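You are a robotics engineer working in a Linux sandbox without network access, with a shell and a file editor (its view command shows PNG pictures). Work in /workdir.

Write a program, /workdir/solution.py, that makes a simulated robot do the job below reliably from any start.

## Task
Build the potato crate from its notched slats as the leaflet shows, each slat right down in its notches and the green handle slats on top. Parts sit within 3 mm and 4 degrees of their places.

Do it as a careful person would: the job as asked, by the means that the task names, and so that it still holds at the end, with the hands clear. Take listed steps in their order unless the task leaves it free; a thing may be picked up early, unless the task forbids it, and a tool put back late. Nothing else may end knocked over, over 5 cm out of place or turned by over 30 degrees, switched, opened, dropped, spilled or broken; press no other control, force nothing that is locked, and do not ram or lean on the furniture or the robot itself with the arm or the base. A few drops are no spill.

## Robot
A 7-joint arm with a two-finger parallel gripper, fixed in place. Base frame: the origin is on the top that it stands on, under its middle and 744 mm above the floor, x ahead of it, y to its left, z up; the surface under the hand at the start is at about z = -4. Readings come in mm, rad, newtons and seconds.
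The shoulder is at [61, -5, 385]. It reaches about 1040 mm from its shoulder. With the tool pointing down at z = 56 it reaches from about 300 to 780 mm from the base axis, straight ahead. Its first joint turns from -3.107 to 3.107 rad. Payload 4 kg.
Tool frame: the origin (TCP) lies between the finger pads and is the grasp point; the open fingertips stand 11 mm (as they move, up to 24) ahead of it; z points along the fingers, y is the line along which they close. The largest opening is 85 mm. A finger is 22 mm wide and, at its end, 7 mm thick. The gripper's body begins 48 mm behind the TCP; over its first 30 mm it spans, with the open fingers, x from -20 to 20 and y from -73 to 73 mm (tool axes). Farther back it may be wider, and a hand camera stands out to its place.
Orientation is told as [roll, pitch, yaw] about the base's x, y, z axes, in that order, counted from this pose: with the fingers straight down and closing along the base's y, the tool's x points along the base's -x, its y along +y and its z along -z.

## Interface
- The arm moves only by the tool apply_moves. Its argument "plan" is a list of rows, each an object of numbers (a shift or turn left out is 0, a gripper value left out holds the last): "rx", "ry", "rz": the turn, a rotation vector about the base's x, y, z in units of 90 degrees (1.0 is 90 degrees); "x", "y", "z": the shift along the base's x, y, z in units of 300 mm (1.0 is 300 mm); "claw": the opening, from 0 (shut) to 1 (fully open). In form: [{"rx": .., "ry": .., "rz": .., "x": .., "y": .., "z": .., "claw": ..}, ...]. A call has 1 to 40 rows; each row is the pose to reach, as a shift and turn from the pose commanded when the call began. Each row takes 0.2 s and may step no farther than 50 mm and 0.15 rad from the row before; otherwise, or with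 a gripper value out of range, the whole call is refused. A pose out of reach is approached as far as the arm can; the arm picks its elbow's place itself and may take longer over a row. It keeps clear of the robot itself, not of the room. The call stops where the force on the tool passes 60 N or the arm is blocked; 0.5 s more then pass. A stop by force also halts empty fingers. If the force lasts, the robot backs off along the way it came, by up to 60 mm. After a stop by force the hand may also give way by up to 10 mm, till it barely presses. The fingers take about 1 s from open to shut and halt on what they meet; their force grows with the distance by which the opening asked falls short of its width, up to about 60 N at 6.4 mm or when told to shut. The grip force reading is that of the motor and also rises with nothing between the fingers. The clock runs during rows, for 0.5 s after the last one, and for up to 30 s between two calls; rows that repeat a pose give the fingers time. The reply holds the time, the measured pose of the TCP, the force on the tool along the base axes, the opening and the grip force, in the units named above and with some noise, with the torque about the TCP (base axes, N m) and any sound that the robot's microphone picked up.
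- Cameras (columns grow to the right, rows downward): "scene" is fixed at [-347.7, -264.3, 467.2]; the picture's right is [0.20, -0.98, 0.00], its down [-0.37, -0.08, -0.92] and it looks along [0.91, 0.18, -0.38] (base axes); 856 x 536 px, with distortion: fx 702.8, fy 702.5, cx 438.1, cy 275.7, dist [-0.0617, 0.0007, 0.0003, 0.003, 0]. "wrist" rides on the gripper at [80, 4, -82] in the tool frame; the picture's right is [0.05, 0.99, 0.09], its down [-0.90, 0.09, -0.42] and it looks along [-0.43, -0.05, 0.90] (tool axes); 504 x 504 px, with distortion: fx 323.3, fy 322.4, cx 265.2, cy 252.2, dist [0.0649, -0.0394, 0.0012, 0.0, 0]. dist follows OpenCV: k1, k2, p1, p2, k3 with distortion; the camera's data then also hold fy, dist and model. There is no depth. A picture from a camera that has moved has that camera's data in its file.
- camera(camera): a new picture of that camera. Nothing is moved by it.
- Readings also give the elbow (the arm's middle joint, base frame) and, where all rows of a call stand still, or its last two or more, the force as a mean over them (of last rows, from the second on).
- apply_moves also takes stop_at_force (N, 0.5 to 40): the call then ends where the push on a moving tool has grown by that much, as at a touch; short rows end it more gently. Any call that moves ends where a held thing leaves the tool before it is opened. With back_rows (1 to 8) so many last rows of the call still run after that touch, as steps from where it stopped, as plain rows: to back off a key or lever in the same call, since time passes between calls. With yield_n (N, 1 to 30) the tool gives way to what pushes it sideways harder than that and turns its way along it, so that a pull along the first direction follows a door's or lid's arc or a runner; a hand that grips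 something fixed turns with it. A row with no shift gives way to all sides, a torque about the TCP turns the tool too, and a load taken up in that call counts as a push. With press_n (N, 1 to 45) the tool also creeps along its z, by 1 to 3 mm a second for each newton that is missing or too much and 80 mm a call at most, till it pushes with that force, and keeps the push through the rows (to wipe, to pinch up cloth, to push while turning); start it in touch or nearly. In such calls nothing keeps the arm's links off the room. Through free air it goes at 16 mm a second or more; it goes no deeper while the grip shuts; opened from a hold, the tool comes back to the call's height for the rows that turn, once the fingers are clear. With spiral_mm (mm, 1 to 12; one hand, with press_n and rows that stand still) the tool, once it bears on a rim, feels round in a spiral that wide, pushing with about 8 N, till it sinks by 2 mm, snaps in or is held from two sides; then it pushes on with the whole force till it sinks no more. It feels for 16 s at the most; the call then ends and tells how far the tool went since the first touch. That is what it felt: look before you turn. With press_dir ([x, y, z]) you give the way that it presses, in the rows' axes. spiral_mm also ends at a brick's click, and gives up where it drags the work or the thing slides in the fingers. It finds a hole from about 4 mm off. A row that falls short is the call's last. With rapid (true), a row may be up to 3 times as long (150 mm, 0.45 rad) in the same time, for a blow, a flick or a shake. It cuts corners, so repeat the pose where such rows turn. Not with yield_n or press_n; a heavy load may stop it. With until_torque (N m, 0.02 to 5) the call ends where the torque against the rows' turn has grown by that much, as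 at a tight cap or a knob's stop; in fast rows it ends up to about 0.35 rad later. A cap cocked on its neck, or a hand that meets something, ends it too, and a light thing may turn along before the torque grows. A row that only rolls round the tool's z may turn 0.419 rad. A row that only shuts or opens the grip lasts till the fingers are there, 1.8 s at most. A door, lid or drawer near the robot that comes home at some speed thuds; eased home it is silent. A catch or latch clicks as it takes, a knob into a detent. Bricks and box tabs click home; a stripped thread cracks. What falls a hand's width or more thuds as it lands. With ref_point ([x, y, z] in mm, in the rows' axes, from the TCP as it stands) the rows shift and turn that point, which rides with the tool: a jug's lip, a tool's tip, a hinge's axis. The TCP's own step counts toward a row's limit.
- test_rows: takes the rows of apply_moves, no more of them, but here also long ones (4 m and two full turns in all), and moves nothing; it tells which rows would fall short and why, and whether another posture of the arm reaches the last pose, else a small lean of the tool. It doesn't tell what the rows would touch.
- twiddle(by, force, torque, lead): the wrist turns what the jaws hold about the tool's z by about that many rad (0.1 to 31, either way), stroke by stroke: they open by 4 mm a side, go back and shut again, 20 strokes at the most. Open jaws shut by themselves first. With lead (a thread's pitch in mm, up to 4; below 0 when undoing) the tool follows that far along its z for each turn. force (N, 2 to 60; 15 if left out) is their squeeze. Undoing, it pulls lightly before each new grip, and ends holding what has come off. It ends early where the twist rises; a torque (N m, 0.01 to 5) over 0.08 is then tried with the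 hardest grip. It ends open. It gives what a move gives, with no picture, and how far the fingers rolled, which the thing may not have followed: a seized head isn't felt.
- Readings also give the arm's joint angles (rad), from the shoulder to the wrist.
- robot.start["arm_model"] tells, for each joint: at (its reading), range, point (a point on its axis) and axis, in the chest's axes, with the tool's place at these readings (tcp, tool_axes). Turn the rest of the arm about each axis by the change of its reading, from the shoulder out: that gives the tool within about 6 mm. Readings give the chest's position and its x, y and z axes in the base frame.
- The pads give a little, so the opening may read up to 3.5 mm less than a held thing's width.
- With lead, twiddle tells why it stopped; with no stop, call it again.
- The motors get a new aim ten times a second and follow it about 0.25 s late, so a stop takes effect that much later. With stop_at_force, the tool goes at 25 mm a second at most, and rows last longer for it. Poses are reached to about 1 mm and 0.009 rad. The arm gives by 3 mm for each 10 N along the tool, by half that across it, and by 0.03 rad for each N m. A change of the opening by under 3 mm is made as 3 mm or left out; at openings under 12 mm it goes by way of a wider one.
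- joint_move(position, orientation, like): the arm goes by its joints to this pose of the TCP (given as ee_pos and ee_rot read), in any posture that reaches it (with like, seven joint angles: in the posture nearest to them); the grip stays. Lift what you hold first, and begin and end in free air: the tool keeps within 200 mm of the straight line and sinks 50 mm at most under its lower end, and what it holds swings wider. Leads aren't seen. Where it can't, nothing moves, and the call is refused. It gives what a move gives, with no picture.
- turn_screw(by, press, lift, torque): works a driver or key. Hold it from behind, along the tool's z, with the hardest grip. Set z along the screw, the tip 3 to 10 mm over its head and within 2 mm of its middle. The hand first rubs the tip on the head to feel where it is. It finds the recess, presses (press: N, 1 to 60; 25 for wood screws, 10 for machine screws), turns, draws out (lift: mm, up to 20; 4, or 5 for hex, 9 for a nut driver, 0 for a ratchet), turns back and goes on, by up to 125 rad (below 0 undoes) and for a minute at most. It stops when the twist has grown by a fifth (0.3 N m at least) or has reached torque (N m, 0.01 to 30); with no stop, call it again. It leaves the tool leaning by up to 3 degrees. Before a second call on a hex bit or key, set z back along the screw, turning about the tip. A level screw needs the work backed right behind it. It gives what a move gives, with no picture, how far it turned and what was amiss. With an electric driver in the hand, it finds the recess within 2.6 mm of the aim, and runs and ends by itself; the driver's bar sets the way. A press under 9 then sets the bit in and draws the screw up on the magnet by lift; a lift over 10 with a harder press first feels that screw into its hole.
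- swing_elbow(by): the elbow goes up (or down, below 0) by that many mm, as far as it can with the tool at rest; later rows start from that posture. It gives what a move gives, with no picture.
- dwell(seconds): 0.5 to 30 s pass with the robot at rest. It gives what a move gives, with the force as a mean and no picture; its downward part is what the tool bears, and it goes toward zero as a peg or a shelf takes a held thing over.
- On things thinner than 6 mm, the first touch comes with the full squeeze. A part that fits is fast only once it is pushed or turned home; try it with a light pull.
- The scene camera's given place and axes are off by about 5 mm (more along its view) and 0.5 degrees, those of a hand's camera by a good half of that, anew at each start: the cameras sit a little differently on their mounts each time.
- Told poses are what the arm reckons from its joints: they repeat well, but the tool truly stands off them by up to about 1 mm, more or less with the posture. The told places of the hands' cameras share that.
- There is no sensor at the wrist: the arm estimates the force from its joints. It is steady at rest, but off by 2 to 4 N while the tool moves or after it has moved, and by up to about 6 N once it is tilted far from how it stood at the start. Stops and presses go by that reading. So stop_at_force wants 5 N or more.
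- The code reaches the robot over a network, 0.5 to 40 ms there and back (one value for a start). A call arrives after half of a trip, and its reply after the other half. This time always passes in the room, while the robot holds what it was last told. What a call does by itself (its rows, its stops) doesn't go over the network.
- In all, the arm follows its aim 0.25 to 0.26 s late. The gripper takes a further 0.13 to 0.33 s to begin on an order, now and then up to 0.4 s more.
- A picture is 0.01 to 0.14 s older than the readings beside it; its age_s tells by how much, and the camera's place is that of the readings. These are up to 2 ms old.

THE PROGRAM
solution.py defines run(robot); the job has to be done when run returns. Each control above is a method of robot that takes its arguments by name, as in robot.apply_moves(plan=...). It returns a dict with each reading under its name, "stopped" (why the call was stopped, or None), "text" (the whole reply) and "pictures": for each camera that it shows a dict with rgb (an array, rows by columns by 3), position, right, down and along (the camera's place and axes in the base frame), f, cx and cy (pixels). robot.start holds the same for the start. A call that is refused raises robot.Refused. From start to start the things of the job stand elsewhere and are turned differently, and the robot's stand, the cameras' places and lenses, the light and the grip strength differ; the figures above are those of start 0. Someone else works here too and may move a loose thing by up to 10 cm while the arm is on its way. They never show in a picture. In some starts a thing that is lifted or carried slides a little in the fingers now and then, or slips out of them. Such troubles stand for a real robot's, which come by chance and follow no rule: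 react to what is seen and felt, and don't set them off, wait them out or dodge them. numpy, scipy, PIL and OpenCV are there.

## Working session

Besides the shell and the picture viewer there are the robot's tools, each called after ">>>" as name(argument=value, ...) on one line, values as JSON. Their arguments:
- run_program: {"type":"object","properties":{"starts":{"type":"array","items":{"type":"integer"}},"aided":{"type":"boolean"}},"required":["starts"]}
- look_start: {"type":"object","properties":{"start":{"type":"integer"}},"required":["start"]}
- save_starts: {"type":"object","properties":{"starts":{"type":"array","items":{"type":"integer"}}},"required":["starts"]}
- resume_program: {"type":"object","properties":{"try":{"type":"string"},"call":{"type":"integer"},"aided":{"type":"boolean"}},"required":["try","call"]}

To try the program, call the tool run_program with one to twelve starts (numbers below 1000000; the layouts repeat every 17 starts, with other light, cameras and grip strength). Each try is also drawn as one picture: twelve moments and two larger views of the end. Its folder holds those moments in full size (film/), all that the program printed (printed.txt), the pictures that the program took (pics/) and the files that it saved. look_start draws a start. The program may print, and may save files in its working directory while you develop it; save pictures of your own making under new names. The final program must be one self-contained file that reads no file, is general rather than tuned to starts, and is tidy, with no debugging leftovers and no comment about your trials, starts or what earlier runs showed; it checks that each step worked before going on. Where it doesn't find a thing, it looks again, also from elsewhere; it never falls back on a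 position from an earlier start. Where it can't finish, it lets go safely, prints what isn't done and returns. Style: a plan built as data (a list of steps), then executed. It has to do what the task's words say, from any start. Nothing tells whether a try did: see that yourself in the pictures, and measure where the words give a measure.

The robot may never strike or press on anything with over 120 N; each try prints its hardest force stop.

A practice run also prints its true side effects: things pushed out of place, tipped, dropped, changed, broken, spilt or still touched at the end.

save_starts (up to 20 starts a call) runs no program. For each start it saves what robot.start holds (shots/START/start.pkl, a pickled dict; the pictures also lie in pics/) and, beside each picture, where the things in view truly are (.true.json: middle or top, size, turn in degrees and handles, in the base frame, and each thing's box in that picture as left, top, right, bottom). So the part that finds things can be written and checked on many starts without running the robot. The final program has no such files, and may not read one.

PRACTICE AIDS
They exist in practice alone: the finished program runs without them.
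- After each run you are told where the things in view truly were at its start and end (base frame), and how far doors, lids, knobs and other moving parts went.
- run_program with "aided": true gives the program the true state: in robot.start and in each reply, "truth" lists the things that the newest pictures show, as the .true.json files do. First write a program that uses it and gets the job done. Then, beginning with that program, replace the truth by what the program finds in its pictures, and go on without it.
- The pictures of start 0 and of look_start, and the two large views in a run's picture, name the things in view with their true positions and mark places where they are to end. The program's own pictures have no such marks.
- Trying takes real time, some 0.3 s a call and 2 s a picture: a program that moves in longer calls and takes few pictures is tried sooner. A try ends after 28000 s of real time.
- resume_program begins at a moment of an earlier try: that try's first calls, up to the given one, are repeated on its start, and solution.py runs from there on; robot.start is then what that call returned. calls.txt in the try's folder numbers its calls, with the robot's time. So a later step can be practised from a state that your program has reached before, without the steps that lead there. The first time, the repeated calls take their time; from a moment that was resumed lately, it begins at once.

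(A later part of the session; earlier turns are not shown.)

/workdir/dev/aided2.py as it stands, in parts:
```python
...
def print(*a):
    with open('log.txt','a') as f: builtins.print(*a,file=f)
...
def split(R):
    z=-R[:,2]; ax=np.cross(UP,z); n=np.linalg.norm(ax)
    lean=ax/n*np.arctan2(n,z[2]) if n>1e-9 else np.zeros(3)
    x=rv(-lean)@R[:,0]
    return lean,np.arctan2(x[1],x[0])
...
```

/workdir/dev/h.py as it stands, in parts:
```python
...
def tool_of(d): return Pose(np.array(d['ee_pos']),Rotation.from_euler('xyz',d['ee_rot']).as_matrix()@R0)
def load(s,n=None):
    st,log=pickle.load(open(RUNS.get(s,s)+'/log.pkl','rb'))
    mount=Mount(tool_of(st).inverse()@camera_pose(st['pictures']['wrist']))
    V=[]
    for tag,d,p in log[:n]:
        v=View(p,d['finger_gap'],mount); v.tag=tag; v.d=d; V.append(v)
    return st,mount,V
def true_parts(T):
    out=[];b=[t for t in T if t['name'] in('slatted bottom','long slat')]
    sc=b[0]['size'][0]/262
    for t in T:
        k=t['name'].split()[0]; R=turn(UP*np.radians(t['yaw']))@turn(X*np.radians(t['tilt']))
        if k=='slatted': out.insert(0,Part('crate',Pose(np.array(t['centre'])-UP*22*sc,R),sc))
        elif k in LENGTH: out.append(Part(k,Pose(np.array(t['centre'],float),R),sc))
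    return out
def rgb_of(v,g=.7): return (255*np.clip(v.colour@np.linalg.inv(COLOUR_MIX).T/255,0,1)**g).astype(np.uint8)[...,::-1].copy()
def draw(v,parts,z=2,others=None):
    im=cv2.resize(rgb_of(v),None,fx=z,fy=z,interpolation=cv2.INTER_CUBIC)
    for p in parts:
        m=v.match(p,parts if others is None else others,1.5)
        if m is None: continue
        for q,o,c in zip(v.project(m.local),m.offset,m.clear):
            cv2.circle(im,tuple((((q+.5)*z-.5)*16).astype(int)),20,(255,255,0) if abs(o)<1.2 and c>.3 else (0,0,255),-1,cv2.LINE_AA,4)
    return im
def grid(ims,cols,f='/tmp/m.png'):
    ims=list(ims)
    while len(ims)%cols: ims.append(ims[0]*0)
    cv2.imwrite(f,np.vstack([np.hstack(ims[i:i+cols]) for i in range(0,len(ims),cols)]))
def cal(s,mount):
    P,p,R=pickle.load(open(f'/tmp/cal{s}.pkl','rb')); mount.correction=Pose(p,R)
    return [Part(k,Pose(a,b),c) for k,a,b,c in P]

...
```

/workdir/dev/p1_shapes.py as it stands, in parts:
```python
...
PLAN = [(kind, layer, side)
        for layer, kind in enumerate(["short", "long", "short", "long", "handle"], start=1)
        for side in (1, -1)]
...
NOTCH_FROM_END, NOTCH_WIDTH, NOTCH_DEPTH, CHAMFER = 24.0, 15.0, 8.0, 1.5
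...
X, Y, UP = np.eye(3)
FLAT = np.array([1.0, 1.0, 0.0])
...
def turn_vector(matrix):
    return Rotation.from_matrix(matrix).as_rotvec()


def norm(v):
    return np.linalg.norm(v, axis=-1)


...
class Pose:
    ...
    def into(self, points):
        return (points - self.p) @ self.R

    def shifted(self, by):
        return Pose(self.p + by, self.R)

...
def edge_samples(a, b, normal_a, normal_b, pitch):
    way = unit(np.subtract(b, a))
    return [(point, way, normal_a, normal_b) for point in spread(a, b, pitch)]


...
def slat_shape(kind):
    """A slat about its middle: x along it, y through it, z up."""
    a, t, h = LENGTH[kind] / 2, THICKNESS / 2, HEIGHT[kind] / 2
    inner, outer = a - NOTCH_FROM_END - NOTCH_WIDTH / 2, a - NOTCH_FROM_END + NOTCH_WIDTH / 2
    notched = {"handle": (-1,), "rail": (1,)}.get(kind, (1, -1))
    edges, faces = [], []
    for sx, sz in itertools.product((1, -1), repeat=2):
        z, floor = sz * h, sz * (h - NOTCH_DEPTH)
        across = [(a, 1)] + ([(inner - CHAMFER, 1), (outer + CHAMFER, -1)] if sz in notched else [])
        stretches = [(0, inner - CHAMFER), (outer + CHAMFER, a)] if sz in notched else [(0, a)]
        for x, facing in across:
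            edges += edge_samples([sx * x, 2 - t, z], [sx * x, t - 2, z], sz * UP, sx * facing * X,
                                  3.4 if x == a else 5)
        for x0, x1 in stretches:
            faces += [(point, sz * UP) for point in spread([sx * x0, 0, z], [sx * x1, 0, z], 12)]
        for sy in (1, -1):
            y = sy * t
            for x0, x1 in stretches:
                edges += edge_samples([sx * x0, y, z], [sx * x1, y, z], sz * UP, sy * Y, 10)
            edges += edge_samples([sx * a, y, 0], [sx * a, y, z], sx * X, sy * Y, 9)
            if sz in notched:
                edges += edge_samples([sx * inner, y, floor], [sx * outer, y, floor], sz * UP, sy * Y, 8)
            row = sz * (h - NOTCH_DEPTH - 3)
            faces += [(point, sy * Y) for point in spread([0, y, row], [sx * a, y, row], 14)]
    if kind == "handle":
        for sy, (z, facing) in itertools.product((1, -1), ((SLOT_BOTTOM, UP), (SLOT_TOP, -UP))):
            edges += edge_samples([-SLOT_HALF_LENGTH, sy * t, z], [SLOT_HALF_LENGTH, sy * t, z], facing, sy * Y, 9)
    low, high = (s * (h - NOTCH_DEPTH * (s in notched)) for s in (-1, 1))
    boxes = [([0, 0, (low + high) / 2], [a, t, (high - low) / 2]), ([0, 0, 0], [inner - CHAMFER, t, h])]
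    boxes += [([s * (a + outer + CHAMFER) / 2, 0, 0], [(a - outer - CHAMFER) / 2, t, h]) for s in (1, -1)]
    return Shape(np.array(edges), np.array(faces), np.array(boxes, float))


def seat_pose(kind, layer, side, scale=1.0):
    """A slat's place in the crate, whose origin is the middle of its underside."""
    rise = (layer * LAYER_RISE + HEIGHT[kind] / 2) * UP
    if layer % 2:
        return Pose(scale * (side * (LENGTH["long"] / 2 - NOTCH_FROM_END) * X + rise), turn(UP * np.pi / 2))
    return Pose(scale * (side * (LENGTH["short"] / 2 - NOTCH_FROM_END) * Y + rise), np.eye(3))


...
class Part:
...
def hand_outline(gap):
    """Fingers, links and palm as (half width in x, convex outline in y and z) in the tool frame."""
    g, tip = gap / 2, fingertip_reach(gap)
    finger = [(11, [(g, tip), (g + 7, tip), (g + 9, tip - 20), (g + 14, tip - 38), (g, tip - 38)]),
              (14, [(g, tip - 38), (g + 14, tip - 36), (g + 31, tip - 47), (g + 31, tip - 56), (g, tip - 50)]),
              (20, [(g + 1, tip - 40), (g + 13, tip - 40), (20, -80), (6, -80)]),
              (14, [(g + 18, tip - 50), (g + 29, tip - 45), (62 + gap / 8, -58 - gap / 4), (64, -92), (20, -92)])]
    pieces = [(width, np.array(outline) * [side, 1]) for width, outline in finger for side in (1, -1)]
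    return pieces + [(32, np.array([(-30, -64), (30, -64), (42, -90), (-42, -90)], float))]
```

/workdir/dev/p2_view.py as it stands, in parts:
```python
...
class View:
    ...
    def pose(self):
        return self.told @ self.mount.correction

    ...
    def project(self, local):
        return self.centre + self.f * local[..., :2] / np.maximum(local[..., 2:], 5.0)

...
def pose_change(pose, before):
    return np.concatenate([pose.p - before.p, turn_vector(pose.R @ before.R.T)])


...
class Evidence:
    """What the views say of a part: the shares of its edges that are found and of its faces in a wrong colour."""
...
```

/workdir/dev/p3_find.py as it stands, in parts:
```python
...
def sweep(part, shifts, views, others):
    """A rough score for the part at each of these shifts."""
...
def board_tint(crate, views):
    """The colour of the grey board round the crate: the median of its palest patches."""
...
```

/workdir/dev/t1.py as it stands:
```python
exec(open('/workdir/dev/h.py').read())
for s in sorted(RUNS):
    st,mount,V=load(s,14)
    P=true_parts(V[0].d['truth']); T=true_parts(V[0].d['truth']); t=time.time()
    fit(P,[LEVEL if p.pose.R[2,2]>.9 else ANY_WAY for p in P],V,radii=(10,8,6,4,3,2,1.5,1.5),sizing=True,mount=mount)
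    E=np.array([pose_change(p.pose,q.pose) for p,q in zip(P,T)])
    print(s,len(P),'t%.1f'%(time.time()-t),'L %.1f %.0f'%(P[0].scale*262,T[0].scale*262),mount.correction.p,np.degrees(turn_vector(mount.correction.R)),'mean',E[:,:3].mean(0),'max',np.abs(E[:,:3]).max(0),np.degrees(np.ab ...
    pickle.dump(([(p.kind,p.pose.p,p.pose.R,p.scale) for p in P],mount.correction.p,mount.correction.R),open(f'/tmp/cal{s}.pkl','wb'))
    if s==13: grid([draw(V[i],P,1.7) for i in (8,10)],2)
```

```bash
cd /workdir && cat > /tmp/a.py <<'E'
exec(open('/workdir/dev/h.py').read())
st,mount,V=load(0,14); P=cal(0,mount)
a=draw(V[4],P,3)[100:800,0:900]; b=draw(V[5],P,3)[400:1100,300:1200]
grid([a,b],2)
E
python /tmp/a.py
```

```text
(no output)
```

View /tmp/m.png

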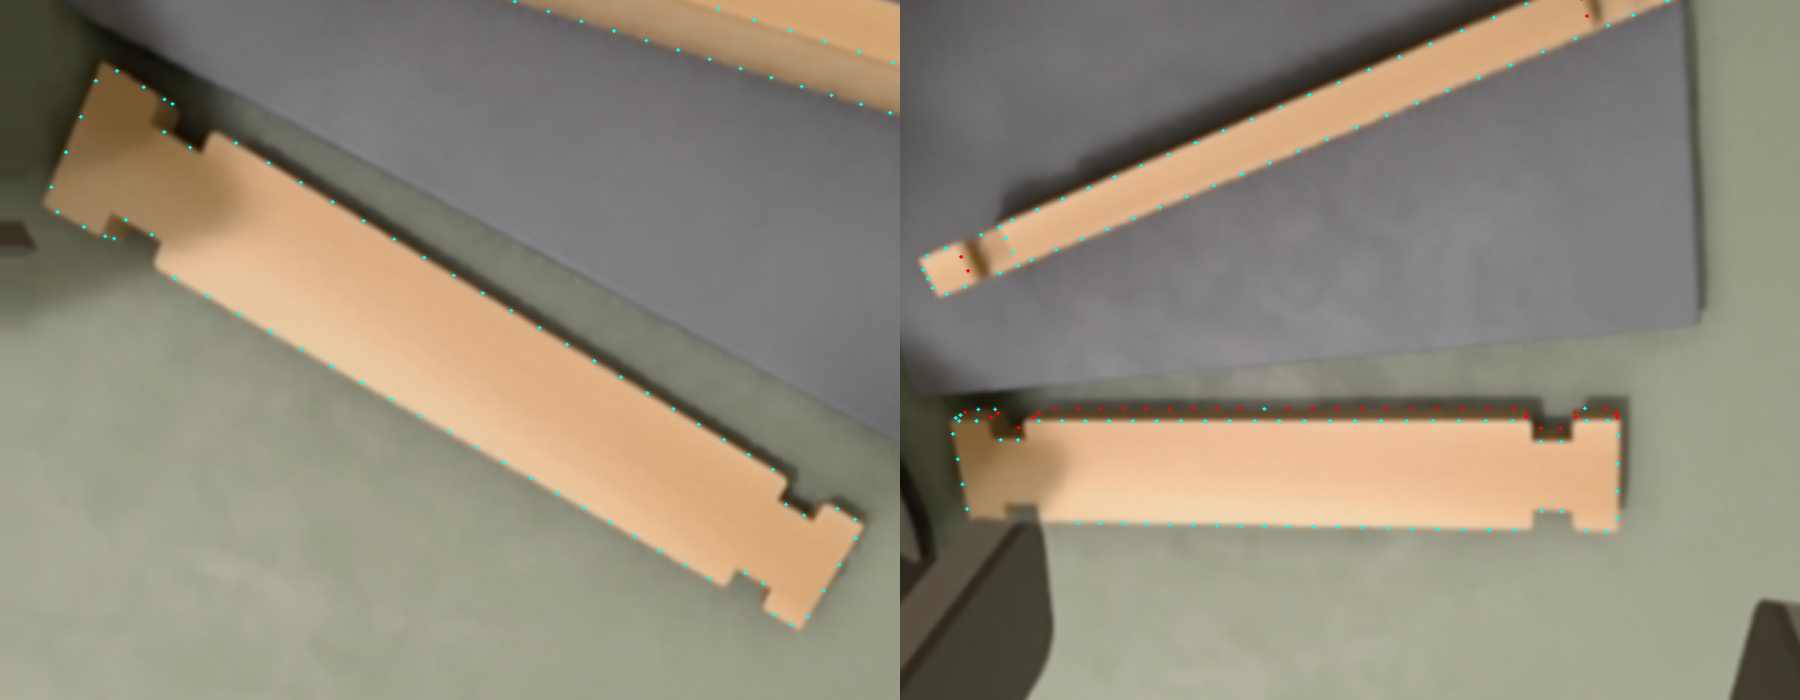

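```bash
cd /workdir && python - <<'E'
s=open('/workdir/dev/p1_shapes.py').read()
s=s.replace('''sz * UP, sy * Y, 8)
''','''sz * UP, sy * Y, 8)
                for x, facing in ((inner, sx * X), (outer, -sx * X)):
                    edges += edge_samples([sx * x, y, floor], [sx * x, y, z - sz * CHAMFER], facing, sy * Y, 8)
''')
open('/workdir/dev/p1_shapes.py','w').write(s)
E
cat >> dev/p3_find.py <<'E'


def search_near(part, shifts, turns, views, others):
    """The part at the best of these shifts and turns, which are given in its own axes."""
    moves, guesses = np.array(list(itertools.product(*shifts)), float) @ part.pose.R.T, []
    for vector in turns:
        turned = replace(part, pose=part.pose.turned(part.pose.R @ vector))
        scores = sweep(turned, moves, views, others)
        guesses.append((scores.max(), replace(turned, pose=turned.pose.shifted(moves[scores.argmax()]))))
    return max(guesses, key=first)[1]
E
cat > dev/t6.py <<'E'
exec(open('/workdir/dev/h.py').read())
IN_HAND=(4,0.7,10,0.01,0.03,0.01)
rng=np.random.default_rng(0)
for s in map(int,sys.argv[1:]):
    st,mount,V=load(s); P=cal(s,mount); crate0=P[0]; mount.grey=board_tint(crate0,V[:14]); T0=true_parts(V[0].d['truth'])[0]
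    for k,v in enumerate(V):
        if v.tag!='hover': continue
        T=true_parts(v.d['truth']); tool=tool_of(v.d); C=T[0]
        if (C.pose.R.T@crate0.pose.R)[0,0]<0: C.pose=C.pose.turned(UP*np.pi)
        held=min(T[1:],key=lambda p:norm(p.pose.p-tool.p))
        steps=tuple(sp for sp in PLAN if any(norm((C.pose@seat_pose(*sp,C.scale)).p-p.pose.p)<4 for p in T[1:]))
        top=max([0]+[sp[1] for sp in steps]); steps=tuple(sp for sp in PLAN if sp in steps or sp[1]<top)
        crate=Part('crate',Pose(C.pose.p*FLAT+UP*crate0.pose.p[2]+rng.normal(0,1,3)*FLAT,C.pose.R),crate0.scale,steps)
        rel=tool.into(held.pose.p)
        g=Part(held.kind,tool@Pose(rel*[1,0,1]+rng.normal(0,1,3)*[1,0,2],np.diag([1.,-1,-1])),crate.scale)
        fit([g],[IN_HAND],[v],radii=(5,3,2,1,.7))
        fit([crate],[(5,5,1,1e-4,1e-4,.03)],[v],[g],radii=(4,3,2,1.5,1))
        eg=(g.pose.p-held.pose.p)@tool.R; ec=(crate.pose.p-C.pose.p)@tool.R
        print(s,k,held.kind[:4],rel.round(0),'held err',eg,'crate',ec,'rel',eg-ec,'rot',np.degrees(turn_vector(tool.R.T@g.pose.R@np.diag([1.,-1,-1]))),'cy %.2f'%np.degrees(pose_change(crate.pose,C.pose)[5]),Evidence(g,[v]),Evidence(crate,[v],[g]))
E
export OMP_NUM_THREADS=1; python dev/t6.py 1 4 8 11
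```

```text
1 17 shor [-0. -0. 11.] held err [0.06 1.02 0.16] crate [-0.29  0.58  0.42] rel [ 0.35  0.44 -0.26] rot [ 0.18 -0.59  0.18] cy -0.39 <n32 e0.68 x0.51 c0.00 s19> <n59 e0.71 x0.51 c0.00 s35>
1 22 shor [-0. -0. 11.] held err [-0.25  0.76  0.38] crate [-0.19  1.33  0.34] rel [-0.05 -0.57  0.04] rot [ 0.14 -0.59  0.27] cy -0.07 <n32 e0.70 x0.53 c0.00 s20> <n85 e0.71 x0.47 c0.00 s46>
1 27 long [-11.   1.  12.] held err [ 2.08 -0.03 -1.05] crate [-1.52  0.64  0.98] rel [ 3.59 -0.67 -2.04] rot [ 0.11 -0.38  0.37] cy 0.22 <n23 e0.61 x0.50 c0.02 s11> <n85 e0.57 x0.37 c0.00 s30>
1 32 long [-11.   0.  10.] held err [2.21 0.32 0.46] crate [1.35 0.57 0.79] rel [ 0.86 -0.25 -0.33] rot [ 0.09 -0.3   0.28] cy 0.06 <n23 e0.73 x0.50 c0.00 s15> <n134 e0.75 x0.72 c0.00 s98>
1 37 shor [ 0. -1. 11.] held err [-0.2   1.34 -0.1 ] crate [0.02 1.13 0.19] rel [-0.22  0.22 -0.29] rot [ 0.16 -0.45  0.32] cy -0.01 <n32 e0.72 x0.56 c0.00 s21> <n115 e0.75 x0.42 c0.00 s62>
1 42 shor [ 0. -0. 15.] held err [0.04 0.7  0.49] crate [0.11 1.5  0.33] rel [-0.06 -0.8   0.17] rot [ 0.09 -0.26  0.22] cy -0.20 <n36 e0.68 x0.52 c0.00 s21> <n149 e0.78 x0.61 c0.00 s97>
1 47 long [-10.  -0.  12.] held err [ 2.25  0.45 -1.02] crate [0.38 0.61 0.82] rel [ 1.87 -0.16 -1.84] rot [ 0.07 -0.22  0.18] cy -0.07 <n23 e0.68 x0.50 c0.01 s13> <n160 e0.72 x0.60 c0.00 s99>
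1 52 long [-10.   0.  11.] held err [ 1.54  0.26 -0.58] crate [0.72 0.38 1.01] rel [ 0.82 -0.12 -1.59] rot [ 0.06 -0.2   0.2 ] cy -0.15 <n23 e0.71 x0.50 c0.04 s13> <n207 e0.70 x0.63 c0.00 s124>
1 57 hand [-9. -1. 19.] held err [-0.33  1.55 -0.95] crate [ 0.86  1.1  -1.08] rel [-1.19  0.45  0.13] rot [ 0.09 -0.14  0.15] cy -0.21 <n22 e0.70 x0.60 c0.10 s11> <n199 e0.74 x0.65 c0.00 s118>
1 62 hand [-9. -0. 18.] held err [ 0.03  0.95 -1.11] crate [-0.24  1.1   0.1 ] rel [ 0.27 -0.15 -1.21] rot [ 0.17 -0.33  0.19] cy -0.05 <n21 e0.75 x0.60 c0.12 s11> <n259 e0.70 x0.59 c0.01 s135>
4 17 shor [ 0. -0. 12.] held err [-0.61  0.15  2.18] crate [-0.01  1.73  1.66] rel [-0.59 -1.58  0.52] rot [-0.02 -0.26 -0.07] cy 0.39 <n25 e0.74 x0.56 c0.00 s18> <n65 e0.75 x0.57 c0.00 s43>
4 22 shor [ 0. -0. 12.] held err [-0.47  0.21  1.58] crate [-0.74 -0.9   1.54] rel [0.27 1.11 0.04] rot [-0.03  0.18  0.02] cy 0.11 <n26 e0.76 x0.58 c0.00 s19> <n56 e0.73 x0.60 c0.00 s38>
4 27 long [-10.   0.  11.] held err [1.44 0.26 1.75] crate [ 0.47 -0.86  1.69] rel [0.97 1.12 0.06] rot [0.06 0.05 0.07] cy 0.06 <n22 e0.75 x0.50 c0.00 s15> <n93 e0.67 x0.61 c0.00 s60>
4 32 long [-12.   0.  13.] held err [ 0.81 -0.06  0.85] crate [ 0.71 -0.18  1.72] rel [ 0.1   0.13 -0.87] rot [ 0.06  0.01 -0.07] cy -0.09 <n20 e0.73 x0.50 c0.00 s14> <n101 e0.69 x0.59 c0.00 s63>
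4 37 shor [-0.  0. 11.] held err [-0.07  0.07  2.44] crate [0.06 0.09 1.77] rel [-0.12 -0.01  0.67] rot [0.03 0.06 0.06] cy -0.05 <n26 e0.74 x0.56 c0.00 s18> <n108 e0.70 x0.42 c0.00 s53>
4 42 shor [ 0. -1. 13.] held err [-0.6   0.31  1.48] crate [-0.23 -1.68  1.36] rel [-0.37  2.    0.12] rot [-0.07 -0.44  0.07] cy -0.33 <n26 e0.75 x0.60 c0.00 s19> <n95 e0.74 x0.43 c0.00 s51>
4 47 long [-9.  0. 11.] held err [-0.3  -0.47  1.79] crate [0.21 0.02 1.84] rel [-0.51 -0.49 -0.05] rot [ 0.02 -0.04 -0.06] cy -0.04 <n20 e0.64 x0.25 c0.00 s10> <n162 e0.71 x0.67 c0.00 s108>
4 52 long [-10.  -0.  12.] held err [0.48 0.44 1.52] crate [0.21 0.23 1.8 ] rel [ 0.26  0.21 -0.29] rot [0.06 0.02 0.1 ] cy -0.15 <n20 e0.70 x0.50 c0.00 s13> <n174 e0.70 x0.56 c0.00 s99>
4 57 hand [-10.  -0.  20.] held err [1.02 0.47 1.58] crate [-0.01  0.94  0.96] rel [ 1.03 -0.47  0.62] rot [0.09 0.08 0.07] cy 0.03 <n19 e0.79 x0.60 c0.00 s15> <n212 e0.66 x0.49 c0.00 s95>
4 62 hand [-11.  -0.  22.] held err [0.46 0.48 0.99] crate [ 0.27 -0.28  0.93] rel [0.19 0.76 0.07] rot [0.06 0.08 0.11] cy -0.41 <n20 e0.80 x0.60 c0.00 s16> <n175 e0.72 x0.42 c0.00 s84>
8 17 shor [ 0. -0. 12.] held err [-2.47  0.46  0.88] crate [-0.19  0.72  0.69] rel [-2.28 -0.26  0.19] rot [ 0.01 -0.61 -0.18] cy 0.32 <n35 e0.55 x0.25 c0.00 s11> <n82 e0.77 x0.58 c0.00 s54>
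8 22 shor [-0. -1. 12.] held err [-2.05  0.83  2.13] crate [-0.76 -0.64 -0.49] rel [-1.28  1.47  2.61] rot [ 0.06 -0.11 -0.  ] cy 0.07 <n36 e0.52 x0.24 c0.02 s10> <n70 e0.72 x0.48 c0.00 s40>
8 27 long [-10.   0.  13.] held err [ 1.23 -0.33  1.56] crate [-0.43  0.49  0.44] rel [ 1.67 -0.82  1.12] rot [ 0.03 -0.11 -0.03] cy 0.02 <n31 e0.56 x0.22 c0.00 s11> <n129 e0.77 x0.68 c0.00 s98>
8 32 long [-10.  -0.  13.] held err [0.93 0.39 0.91] crate [-2.32 -0.54  1.03] rel [ 3.25  0.94 -0.12] rot [-0.   -0.12 -0.07] cy -0.18 <n31 e0.58 x0.25 c0.00 s12> <n97 e0.47 x0.42 c0.00 s27>
8 37 shor [ 0. -0. 12.] held err [-0.63  0.53  1.46] crate [-0.73  0.88  1.28] rel [ 0.1  -0.35  0.18] rot [ 0.01 -0.41 -0.1 ] cy -0.04 <n33 e0.59 x0.31 c0.00 s13> <n141 e0.71 x0.39 c0.00 s67>
8 42 shor [-1. -1. 18.] held err [-1.21  0.7  -0.56] crate [-0.43  0.45  0.08] rel [-0.77  0.25 -0.63] rot [ 0.02 -1.53 -0.05] cy 0.14 <n36 e0.62 x0.43 c0.00 s17> <n127 e0.68 x0.40 c0.00 s58>
8 47 long [-9.  0. 13.] held err [0.88 0.04 0.99] crate [-0.6   0.54  1.66] rel [ 1.48 -0.5  -0.67] rot [ 0.09 -0.3   0.07] cy -0.17 <n29 e0.56 x0.25 c0.00 s10> <n217 e0.76 x0.68 c0.00 s156>
8 52 long [-9.  0. 20.] held err [ 0.86 -0.44  0.99] crate [-0.58  0.72  0.44] rel [ 1.44 -1.16  0.55] rot [-0.01 -0.33  0.01] cy 0.11 <n40 e0.53 x0.15 c0.00 s11> <n195 e0.76 x0.71 c0.00 s140>
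8 57 hand [-10.  -0.  21.] held err [-0.48  0.27  0.31] crate [ 0.52 -0.55 -0.02] rel [-1.    0.83  0.32] rot [0.05 0.02 0.01] cy -0.22 <n28 e0.62 x0.38 c0.06 s11> <n256 e0.74 x0.70 c0.00 s154>
8 62 hand [-9. -0. 19.] held err [-0.16  0.32  0.7 ] crate [-0.58  0.52 -0.45] rel [ 0.42 -0.2   1.14] rot [ 0.06 -0.   -0.01] cy -0.06 <n27 e0.62 x0.38 c0.06 s11> <n215 e0.73 x0.55 c0.00 s115>
11 17 shor [-0.  0. 12.] held err [-0.84 -0.1   0.97] crate [-0.07  0.46  0.85] rel [-0.76 -0.55  0.12] rot [ 0.04 -0.36  0.08] cy -0.08 <n25 e0.75 x0.68 c0.00 s19> <n49 e0.74 x0.60 c0.00 s34>
11 22 shor [-0.  0. 12.] held err [-2.35  0.05 -0.38] crate [ 0.06 -0.18  0.37] rel [-2.41  0.23 -0.75] rot [ 0.1  -1.09  0.2 ] cy -0.48 <n22 e0.67 x0.41 c0.00 s13> <n64 e0.73 x0.56 c0.00 s40>
11 27 long [-10.  -0.  13.] held err [1.63 0.18 0.65] crate [-0.33  0.3   1.14] rel [ 1.96 -0.12 -0.49] rot [ 0.04 -0.05  0.12] cy 0.12 <n20 e0.67 x0.00 c0.00 s11> <n67 e0.64 x0.61 c0.00 s45>
11 32 long [-11.  -0.  12.] held err [-0.62  0.43  1.41] crate [-0.58 -0.33  0.57] rel [-0.04  0.75  0.85] rot [0.03 0.07 0.09] cy 0.07 <n23 e0.60 x0.00 c0.00 s9> <n98 e0.63 x0.67 c0.00 s62>
11 37 shor [ 0.  0. 13.] held err [-2.27 -0.37  1.39] crate [0.07 0.08 1.03] rel [-2.34 -0.45  0.35] rot [0.03 0.33 0.12] cy 0.06 <n26 e0.75 x0.60 c0.00 s19> <n85 e0.66 x0.33 c0.00 s36>
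11 42 shor [-2.  0. 16.] held err [-1.22 -0.1   1.44] crate [0.51 0.66 0.58] rel [-1.73 -0.76  0.86] rot [0.05 0.11 0.13] cy 0.02 <n27 e0.76 x0.61 c0.00 s21> <n106 e0.74 x0.39 c0.00 s54>
11 47 long [-10.  -0.  13.] held err [3.06 0.21 1.15] crate [-0.8   0.18  1.06] rel [3.86 0.03 0.1 ] rot [ 0.05 -0.1   0.07] cy -0.13 <n19 e0.75 x0.00 c0.00 s12> <n147 e0.70 x0.63 c0.00 s95>
11 52 long [-9.  0. 18.] held err [ 1.37 -0.09  0.98] crate [-1.03  0.52  0.95] rel [ 2.4  -0.6   0.03] rot [ 0.06 -0.23 -0.05] cy -0.02 <n22 e0.76 x0.00 c0.00 s14> <n193 e0.72 x0.70 c0.00 s131>
11 57 hand [-9.  0. 19.] held err [-0.32 -0.34  0.58] crate [-1.3  -0.83  1.82] rel [ 0.98  0.49 -1.24] rot [-0.01  0.11  0.09] cy 0.08 <n21 e0.81 x0.60 c0.00 s17> <n163 e0.80 x0.47 c0.00 s94>
11 62 hand [-8.  1. 17.] held err [-0.58 -0.19 -0.25] crate [-1.26  0.27  1.15] rel [ 0.68 -0.47 -1.4 ] rot [0.13 0.04 0.19] cy -0.18 <n20 e0.78 x0.50 c0.00 s15> <n199 e0.74 x0.39 c0.00 s99>
```

```bash
cd /workdir && cat > /tmp/a.py <<'E'
exec(open('/workdir/dev/h.py').read())
ims=[]
for s,ks in ((1,(17,27,57)),(8,(17,32,42)),(11,(22,47,62))):
    st,mount,V=load(s); P=cal(s,mount)
    for k in ks:
        v=V[k]; T=true_parts(v.d['truth']); tool=tool_of(v.d); held=min(T[1:],key=lambda p:norm(p.pose.p-tool.p))
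        g=Part(held.kind,tool@Pose(tool.into(held.pose.p)*[1,0,1]+[0,0,.7],np.diag([1.,-1,-1])),P[0].scale)
        im=draw(v,[g],1.3); ims.append(cv2.resize(im,(655,655)))
grid(ims,3)
E
python /tmp/a.py
```

```text
(no output)
```

View /tmp/m.png

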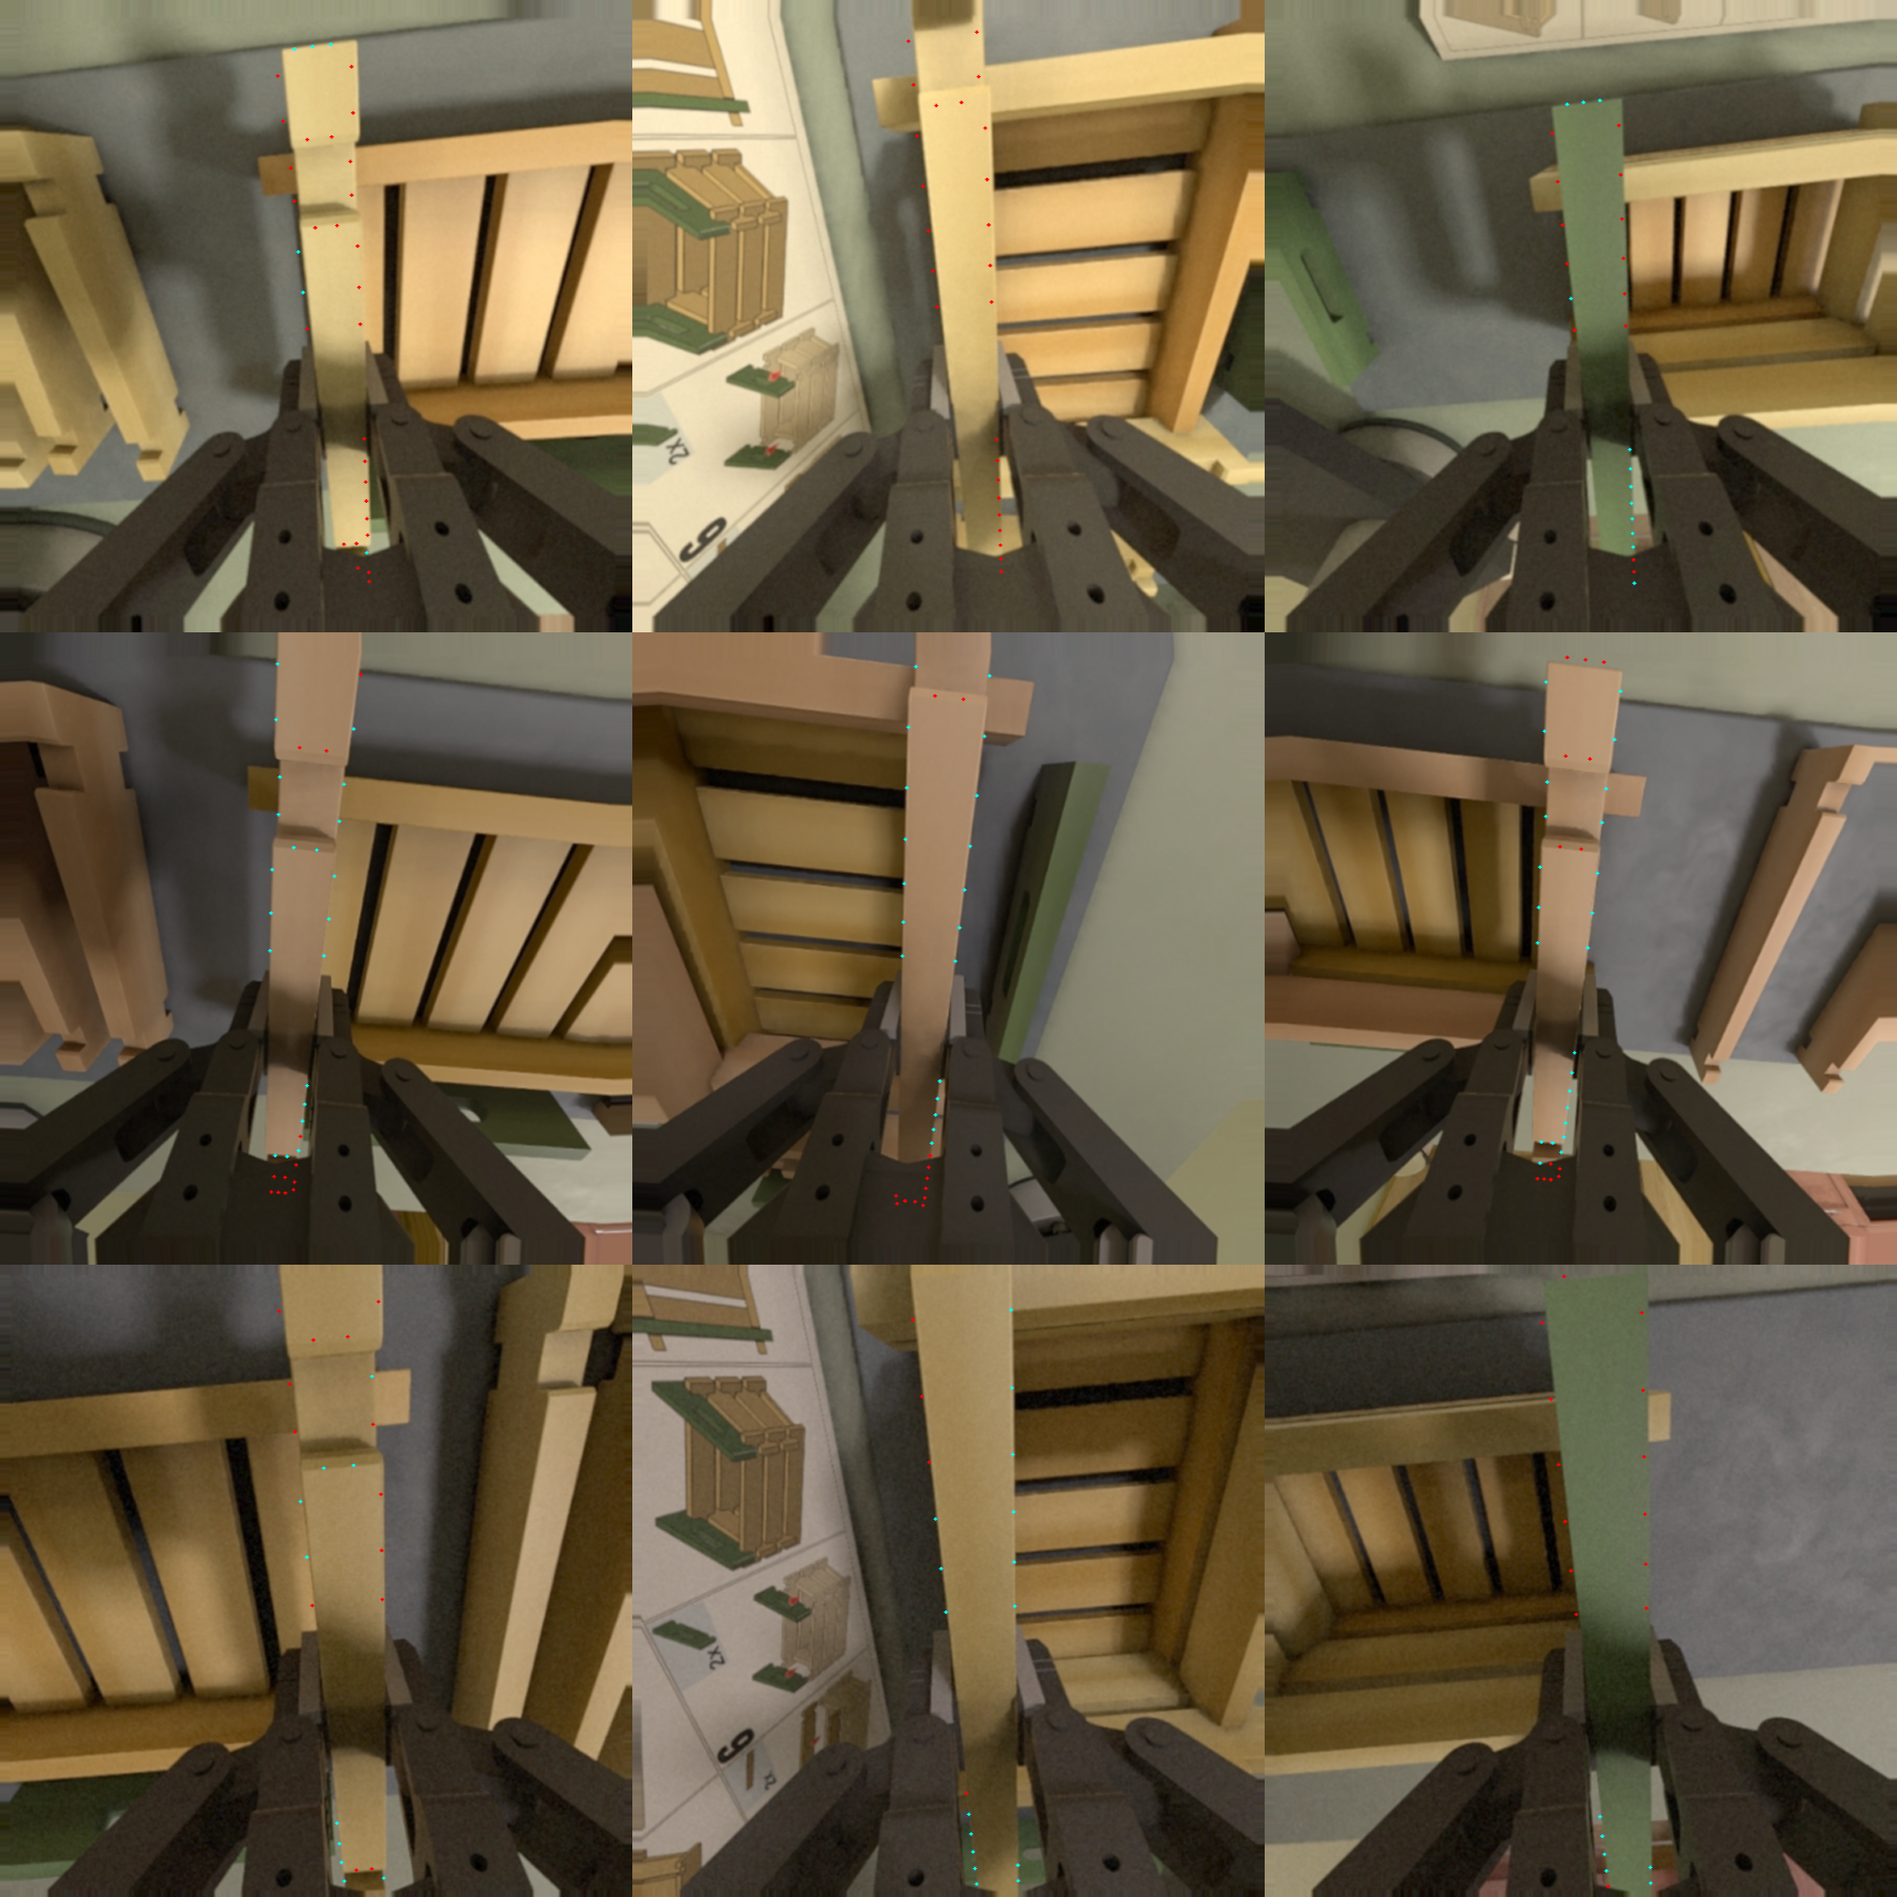

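```bash
cd /workdir && cat > /tmp/a.py <<'E'
exec(open('/workdir/dev/h.py').read())
ims=[]
for s,ks in ((1,(17,37)),(8,(37,42)),(11,(22,42)),(4,(17,42))):
    st,mount,V=load(s); P=cal(s,mount)
    for k in ks:
        v=V[k]; T=true_parts(v.d['truth']); tool=tool_of(v.d); held=min(T[1:],key=lambda p:norm(p.pose.p-tool.p))
        g=Part(held.kind,tool@Pose(tool.into(held.pose.p)*[1,0,1]+[0,0,.7],np.diag([1.,-1,-1])),P[0].scale)
        fit([g],[(1,0.7,10,0.01,0.003,0.01)],[v],radii=(3,2,1,.7))
        xs,ys=np.meshgrid(np.arange(55,100,.05),np.arange(-9,9,.1)); pts=g.pose.out(np.dstack([xs,ys,xs*0+22])*g.scale)
        im=cv2.remap(rgb_of(v),v.project(v.pose.into(pts)).astype(np.float32),None,cv2.INTER_CUBIC).astype(float)
        m=im[60:120].mean((0,1)); im=np.clip((im-m)*4+140,0,255).astype(np.uint8).copy()
        for x in (62.5,64.5,79.5,81.5,96): cv2.line(im,(int((x-55)*20),0),(int((x-55)*20),45),(255,0,0),1)
        cv2.putText(im,str((g.pose.into(v.pose.p)/g.scale).round(0)),(5,170),0,.6,(0,0,255),1)
        ims.append(im)
grid(ims,2)
E
python /tmp/a.py
```

```text
(no output)
```

View /tmp/m.png

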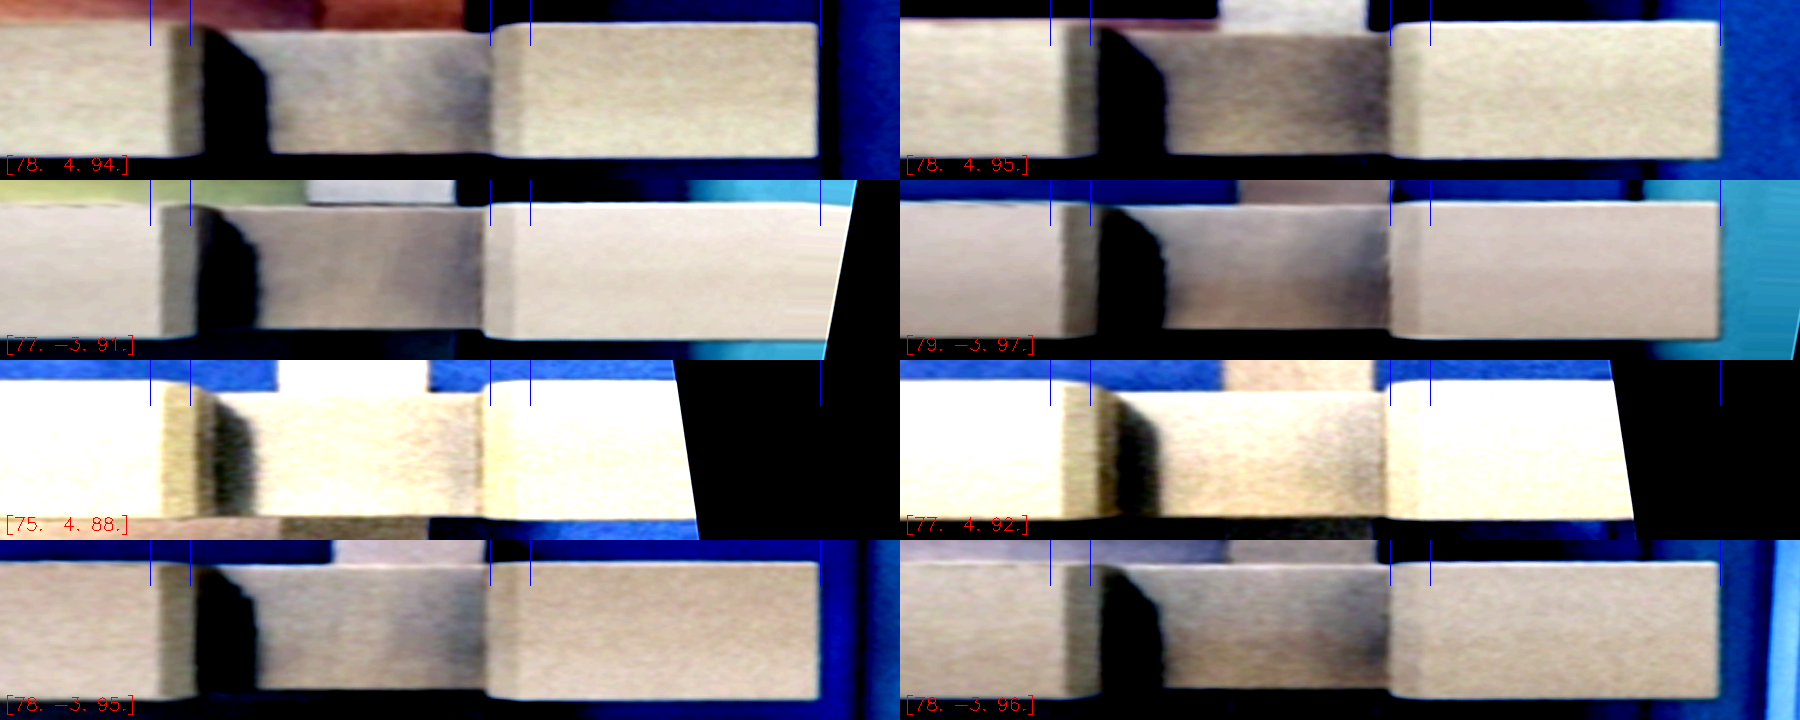

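```bash
cd /workdir && python - <<'E'
s=open('/workdir/dev/p1_shapes.py').read()
s=s.replace('''        across = [(a, 1)] + ([(inner - CHAMFER, 1), (outer + CHAMFER, -1)] if sz in notched else [])
''','''        across = [(a, z, 1)] + ([(inner, lip, 1), (outer, lip, -1)] if sz in notched else [])
''').replace('z, floor = sz * h, sz * (h - NOTCH_DEPTH)','z, lip, floor = sz * h, sz * (h - CHAMFER), sz * (h - NOTCH_DEPTH)')
s=s.replace('''        for x, facing in across:
            edges += edge_samples([sx * x, 2 - t, z], [sx * x, t - 2, z], sz * UP, sx * facing * X,
                                  3.4 if x == a else 5)
''','''        for x, level, facing in across:
            edges += edge_samples([sx * x, 2 - t, level], [sx * x, t - 2, level], sz * UP, sx * facing * X, 3.4)
''').replace('z - sz * CHAMFER]','lip]')
s=s.replace("(32, np.array([(-30, -64), (30, -64), (42, -90), (-42, -90)], float))","(32, np.array([(-30, -60), (30, -60), (42, -90), (-42, -90)], float))")
open('/workdir/dev/p1_shapes.py','w').write(s)
E
export OMP_NUM_THREADS=1; python dev/t1.py | cut -c1-170; python dev/t6.py 1 3 4 5 7 8 9 10 11 12 13 > /tmp/o1; python - <<'E'
import re,numpy as np
for kind in ('shor','long','hand'):
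    A=[]
    for l in open('/tmp/o1'):
        if kind in l:
            m=re.findall(r'\[([^\]]*)\]',l); a=[np.array(x.split(),float) for x in m]; A.append(np.r_[a[1],a[2],a[3],a[4]])
    A=np.array(A); np.set_printoptions(precision=2,suppress=True,linewidth=150); print(kind,A.mean(0),'\n    ',A.std(0),'\n    ',np.abs(A).max(0))
E
```

```text
0 11 t0.8 L 270.5 271 [ 0.99  1.39 -0.28] [ 0.03 -0.02 -0.4 ] mean [ 0.54  0.35 -0.42] max [0.97 0.59 0.95] 0.3
1 11 t0.8 L 260.6 260 [ 3.17 -1.44 -1.67] [-0.1  -0.22  0.24] mean [ 0.74 -1.33 -0.74] max [1.13 2.02 1.51] 0.5
2 11 t0.8 L 254.4 254 [-2.86 -0.57  1.38] [ 0.21 -0.33  0.12] mean [ 0.26 -0.02 -0.04] max [0.5  0.64 0.48] 0.1
3 11 t0.9 L 254.9 255 [ 1.45  2.19 -2.96] [ 0.01 -0.05  0.14] mean [ 0.41 -0.08  0.78] max [0.99 0.63 1.56] 0.3
4 11 t0.8 L 265.7 266 [-0.12 -1.05 -1.66] [0.11 0.07 0.08] mean [-0.05  0.18 -2.06] max [0.38 0.61 2.31] 0.5
5 11 t0.8 L 278.7 279 [-1.99  1.88  1.32] [-0.06  0.1  -0.06] mean [ 0.42 -0.76 -0.32] max [0.94 1.35 0.75] 0.4
6 11 t0.9 L 247.3 247 [-2.33  1.44  8.83] [0.08 0.18 0.17] mean [-0.67 -0.46 -1.13] max [1.28 0.91 1.93] 0.3
7 11 t0.8 L 256.2 256 [-0.44 -2.01 -0.64] [-0.02 -0.17 -0.07] mean [ 0.29 -0.24 -0.27] max [0.58 0.63 0.87] 0.6
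8 11 t0.8 L 278.5 279 [ 2.7   2.5  -0.97] [-0.21  0.17 -0.07] mean [-0.14 -0.05 -1.26] max [0.69 0.61 2.01] 0.4
9 11 t0.8 L 245.8 246 [0.26 2.01 0.61] [0.02 0.28 0.06] mean [ 0.21  0.02 -0.47] max [0.98 0.39 1.22] 0.2
10 11 t0.8 L 245.9 246 [-1.73 -2.78 -1.5 ] [ 0.17 -0.12 -0.19] mean [-0.66  0.14 -0.44] max [1.06 0.74 1.61] 0.3
11 11 t0.8 L 272.1 272 [-1.13  3.16  4.01] [0.28 0.14 0.02] mean [-0.18  0.32 -1.09] max [0.38 0.85 1.78] 0.4
12 11 t0.8 L 269.0 269 [-1.46  2.33  6.27] [ 0.15  0.11 -0.33] mean [ 0.17  0.84 -0.13] max [0.62 1.83 0.83] 0.1
13 11 t0.8 L 264.6 265 [-2.03 -1.   -2.08] [-0.03  0.12 -0.13] mean [ 0.07  0.03 -0.7 ] max [0.57 0.38 1.11] 0.4
shor [-0.16  0.13  0.61  0.03  0.12  0.13 -0.19  0.01  0.49  0.02 -0.05  0.04] 
     [0.62 0.52 1.29 0.42 0.85 0.75 0.64 0.86 1.16 0.06 0.37 0.12] 
     [2.54 1.35 3.63 1.07 1.87 1.86 2.33 1.85 3.72 0.18 0.97 0.36]
long [-0.05  0.09  0.06 -0.1   0.03  0.43  0.05  0.06 -0.37  0.01 -0.02  0.02] 
     [0.89 0.35 1.08 0.51 0.51 0.72 0.9  0.58 0.9  0.06 0.2  0.12] 
     [3.07 0.99 2.44 1.55 1.09 1.9  2.87 1.23 2.67 0.16 0.53 0.34]
hand [-0.1  -0.02 -0.42  0.08  0.02 -0.03 -0.18 -0.03 -0.39  0.03  0.1   0.01] 
     [0.69 0.59 0.82 0.4  0.5  0.64 0.72 0.44 0.87 0.08 0.24 0.1 ] 
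     [1.48 1.54 2.03 0.92 1.2  1.43 1.39 0.81 1.99 0.2  1.02 0.22]
```

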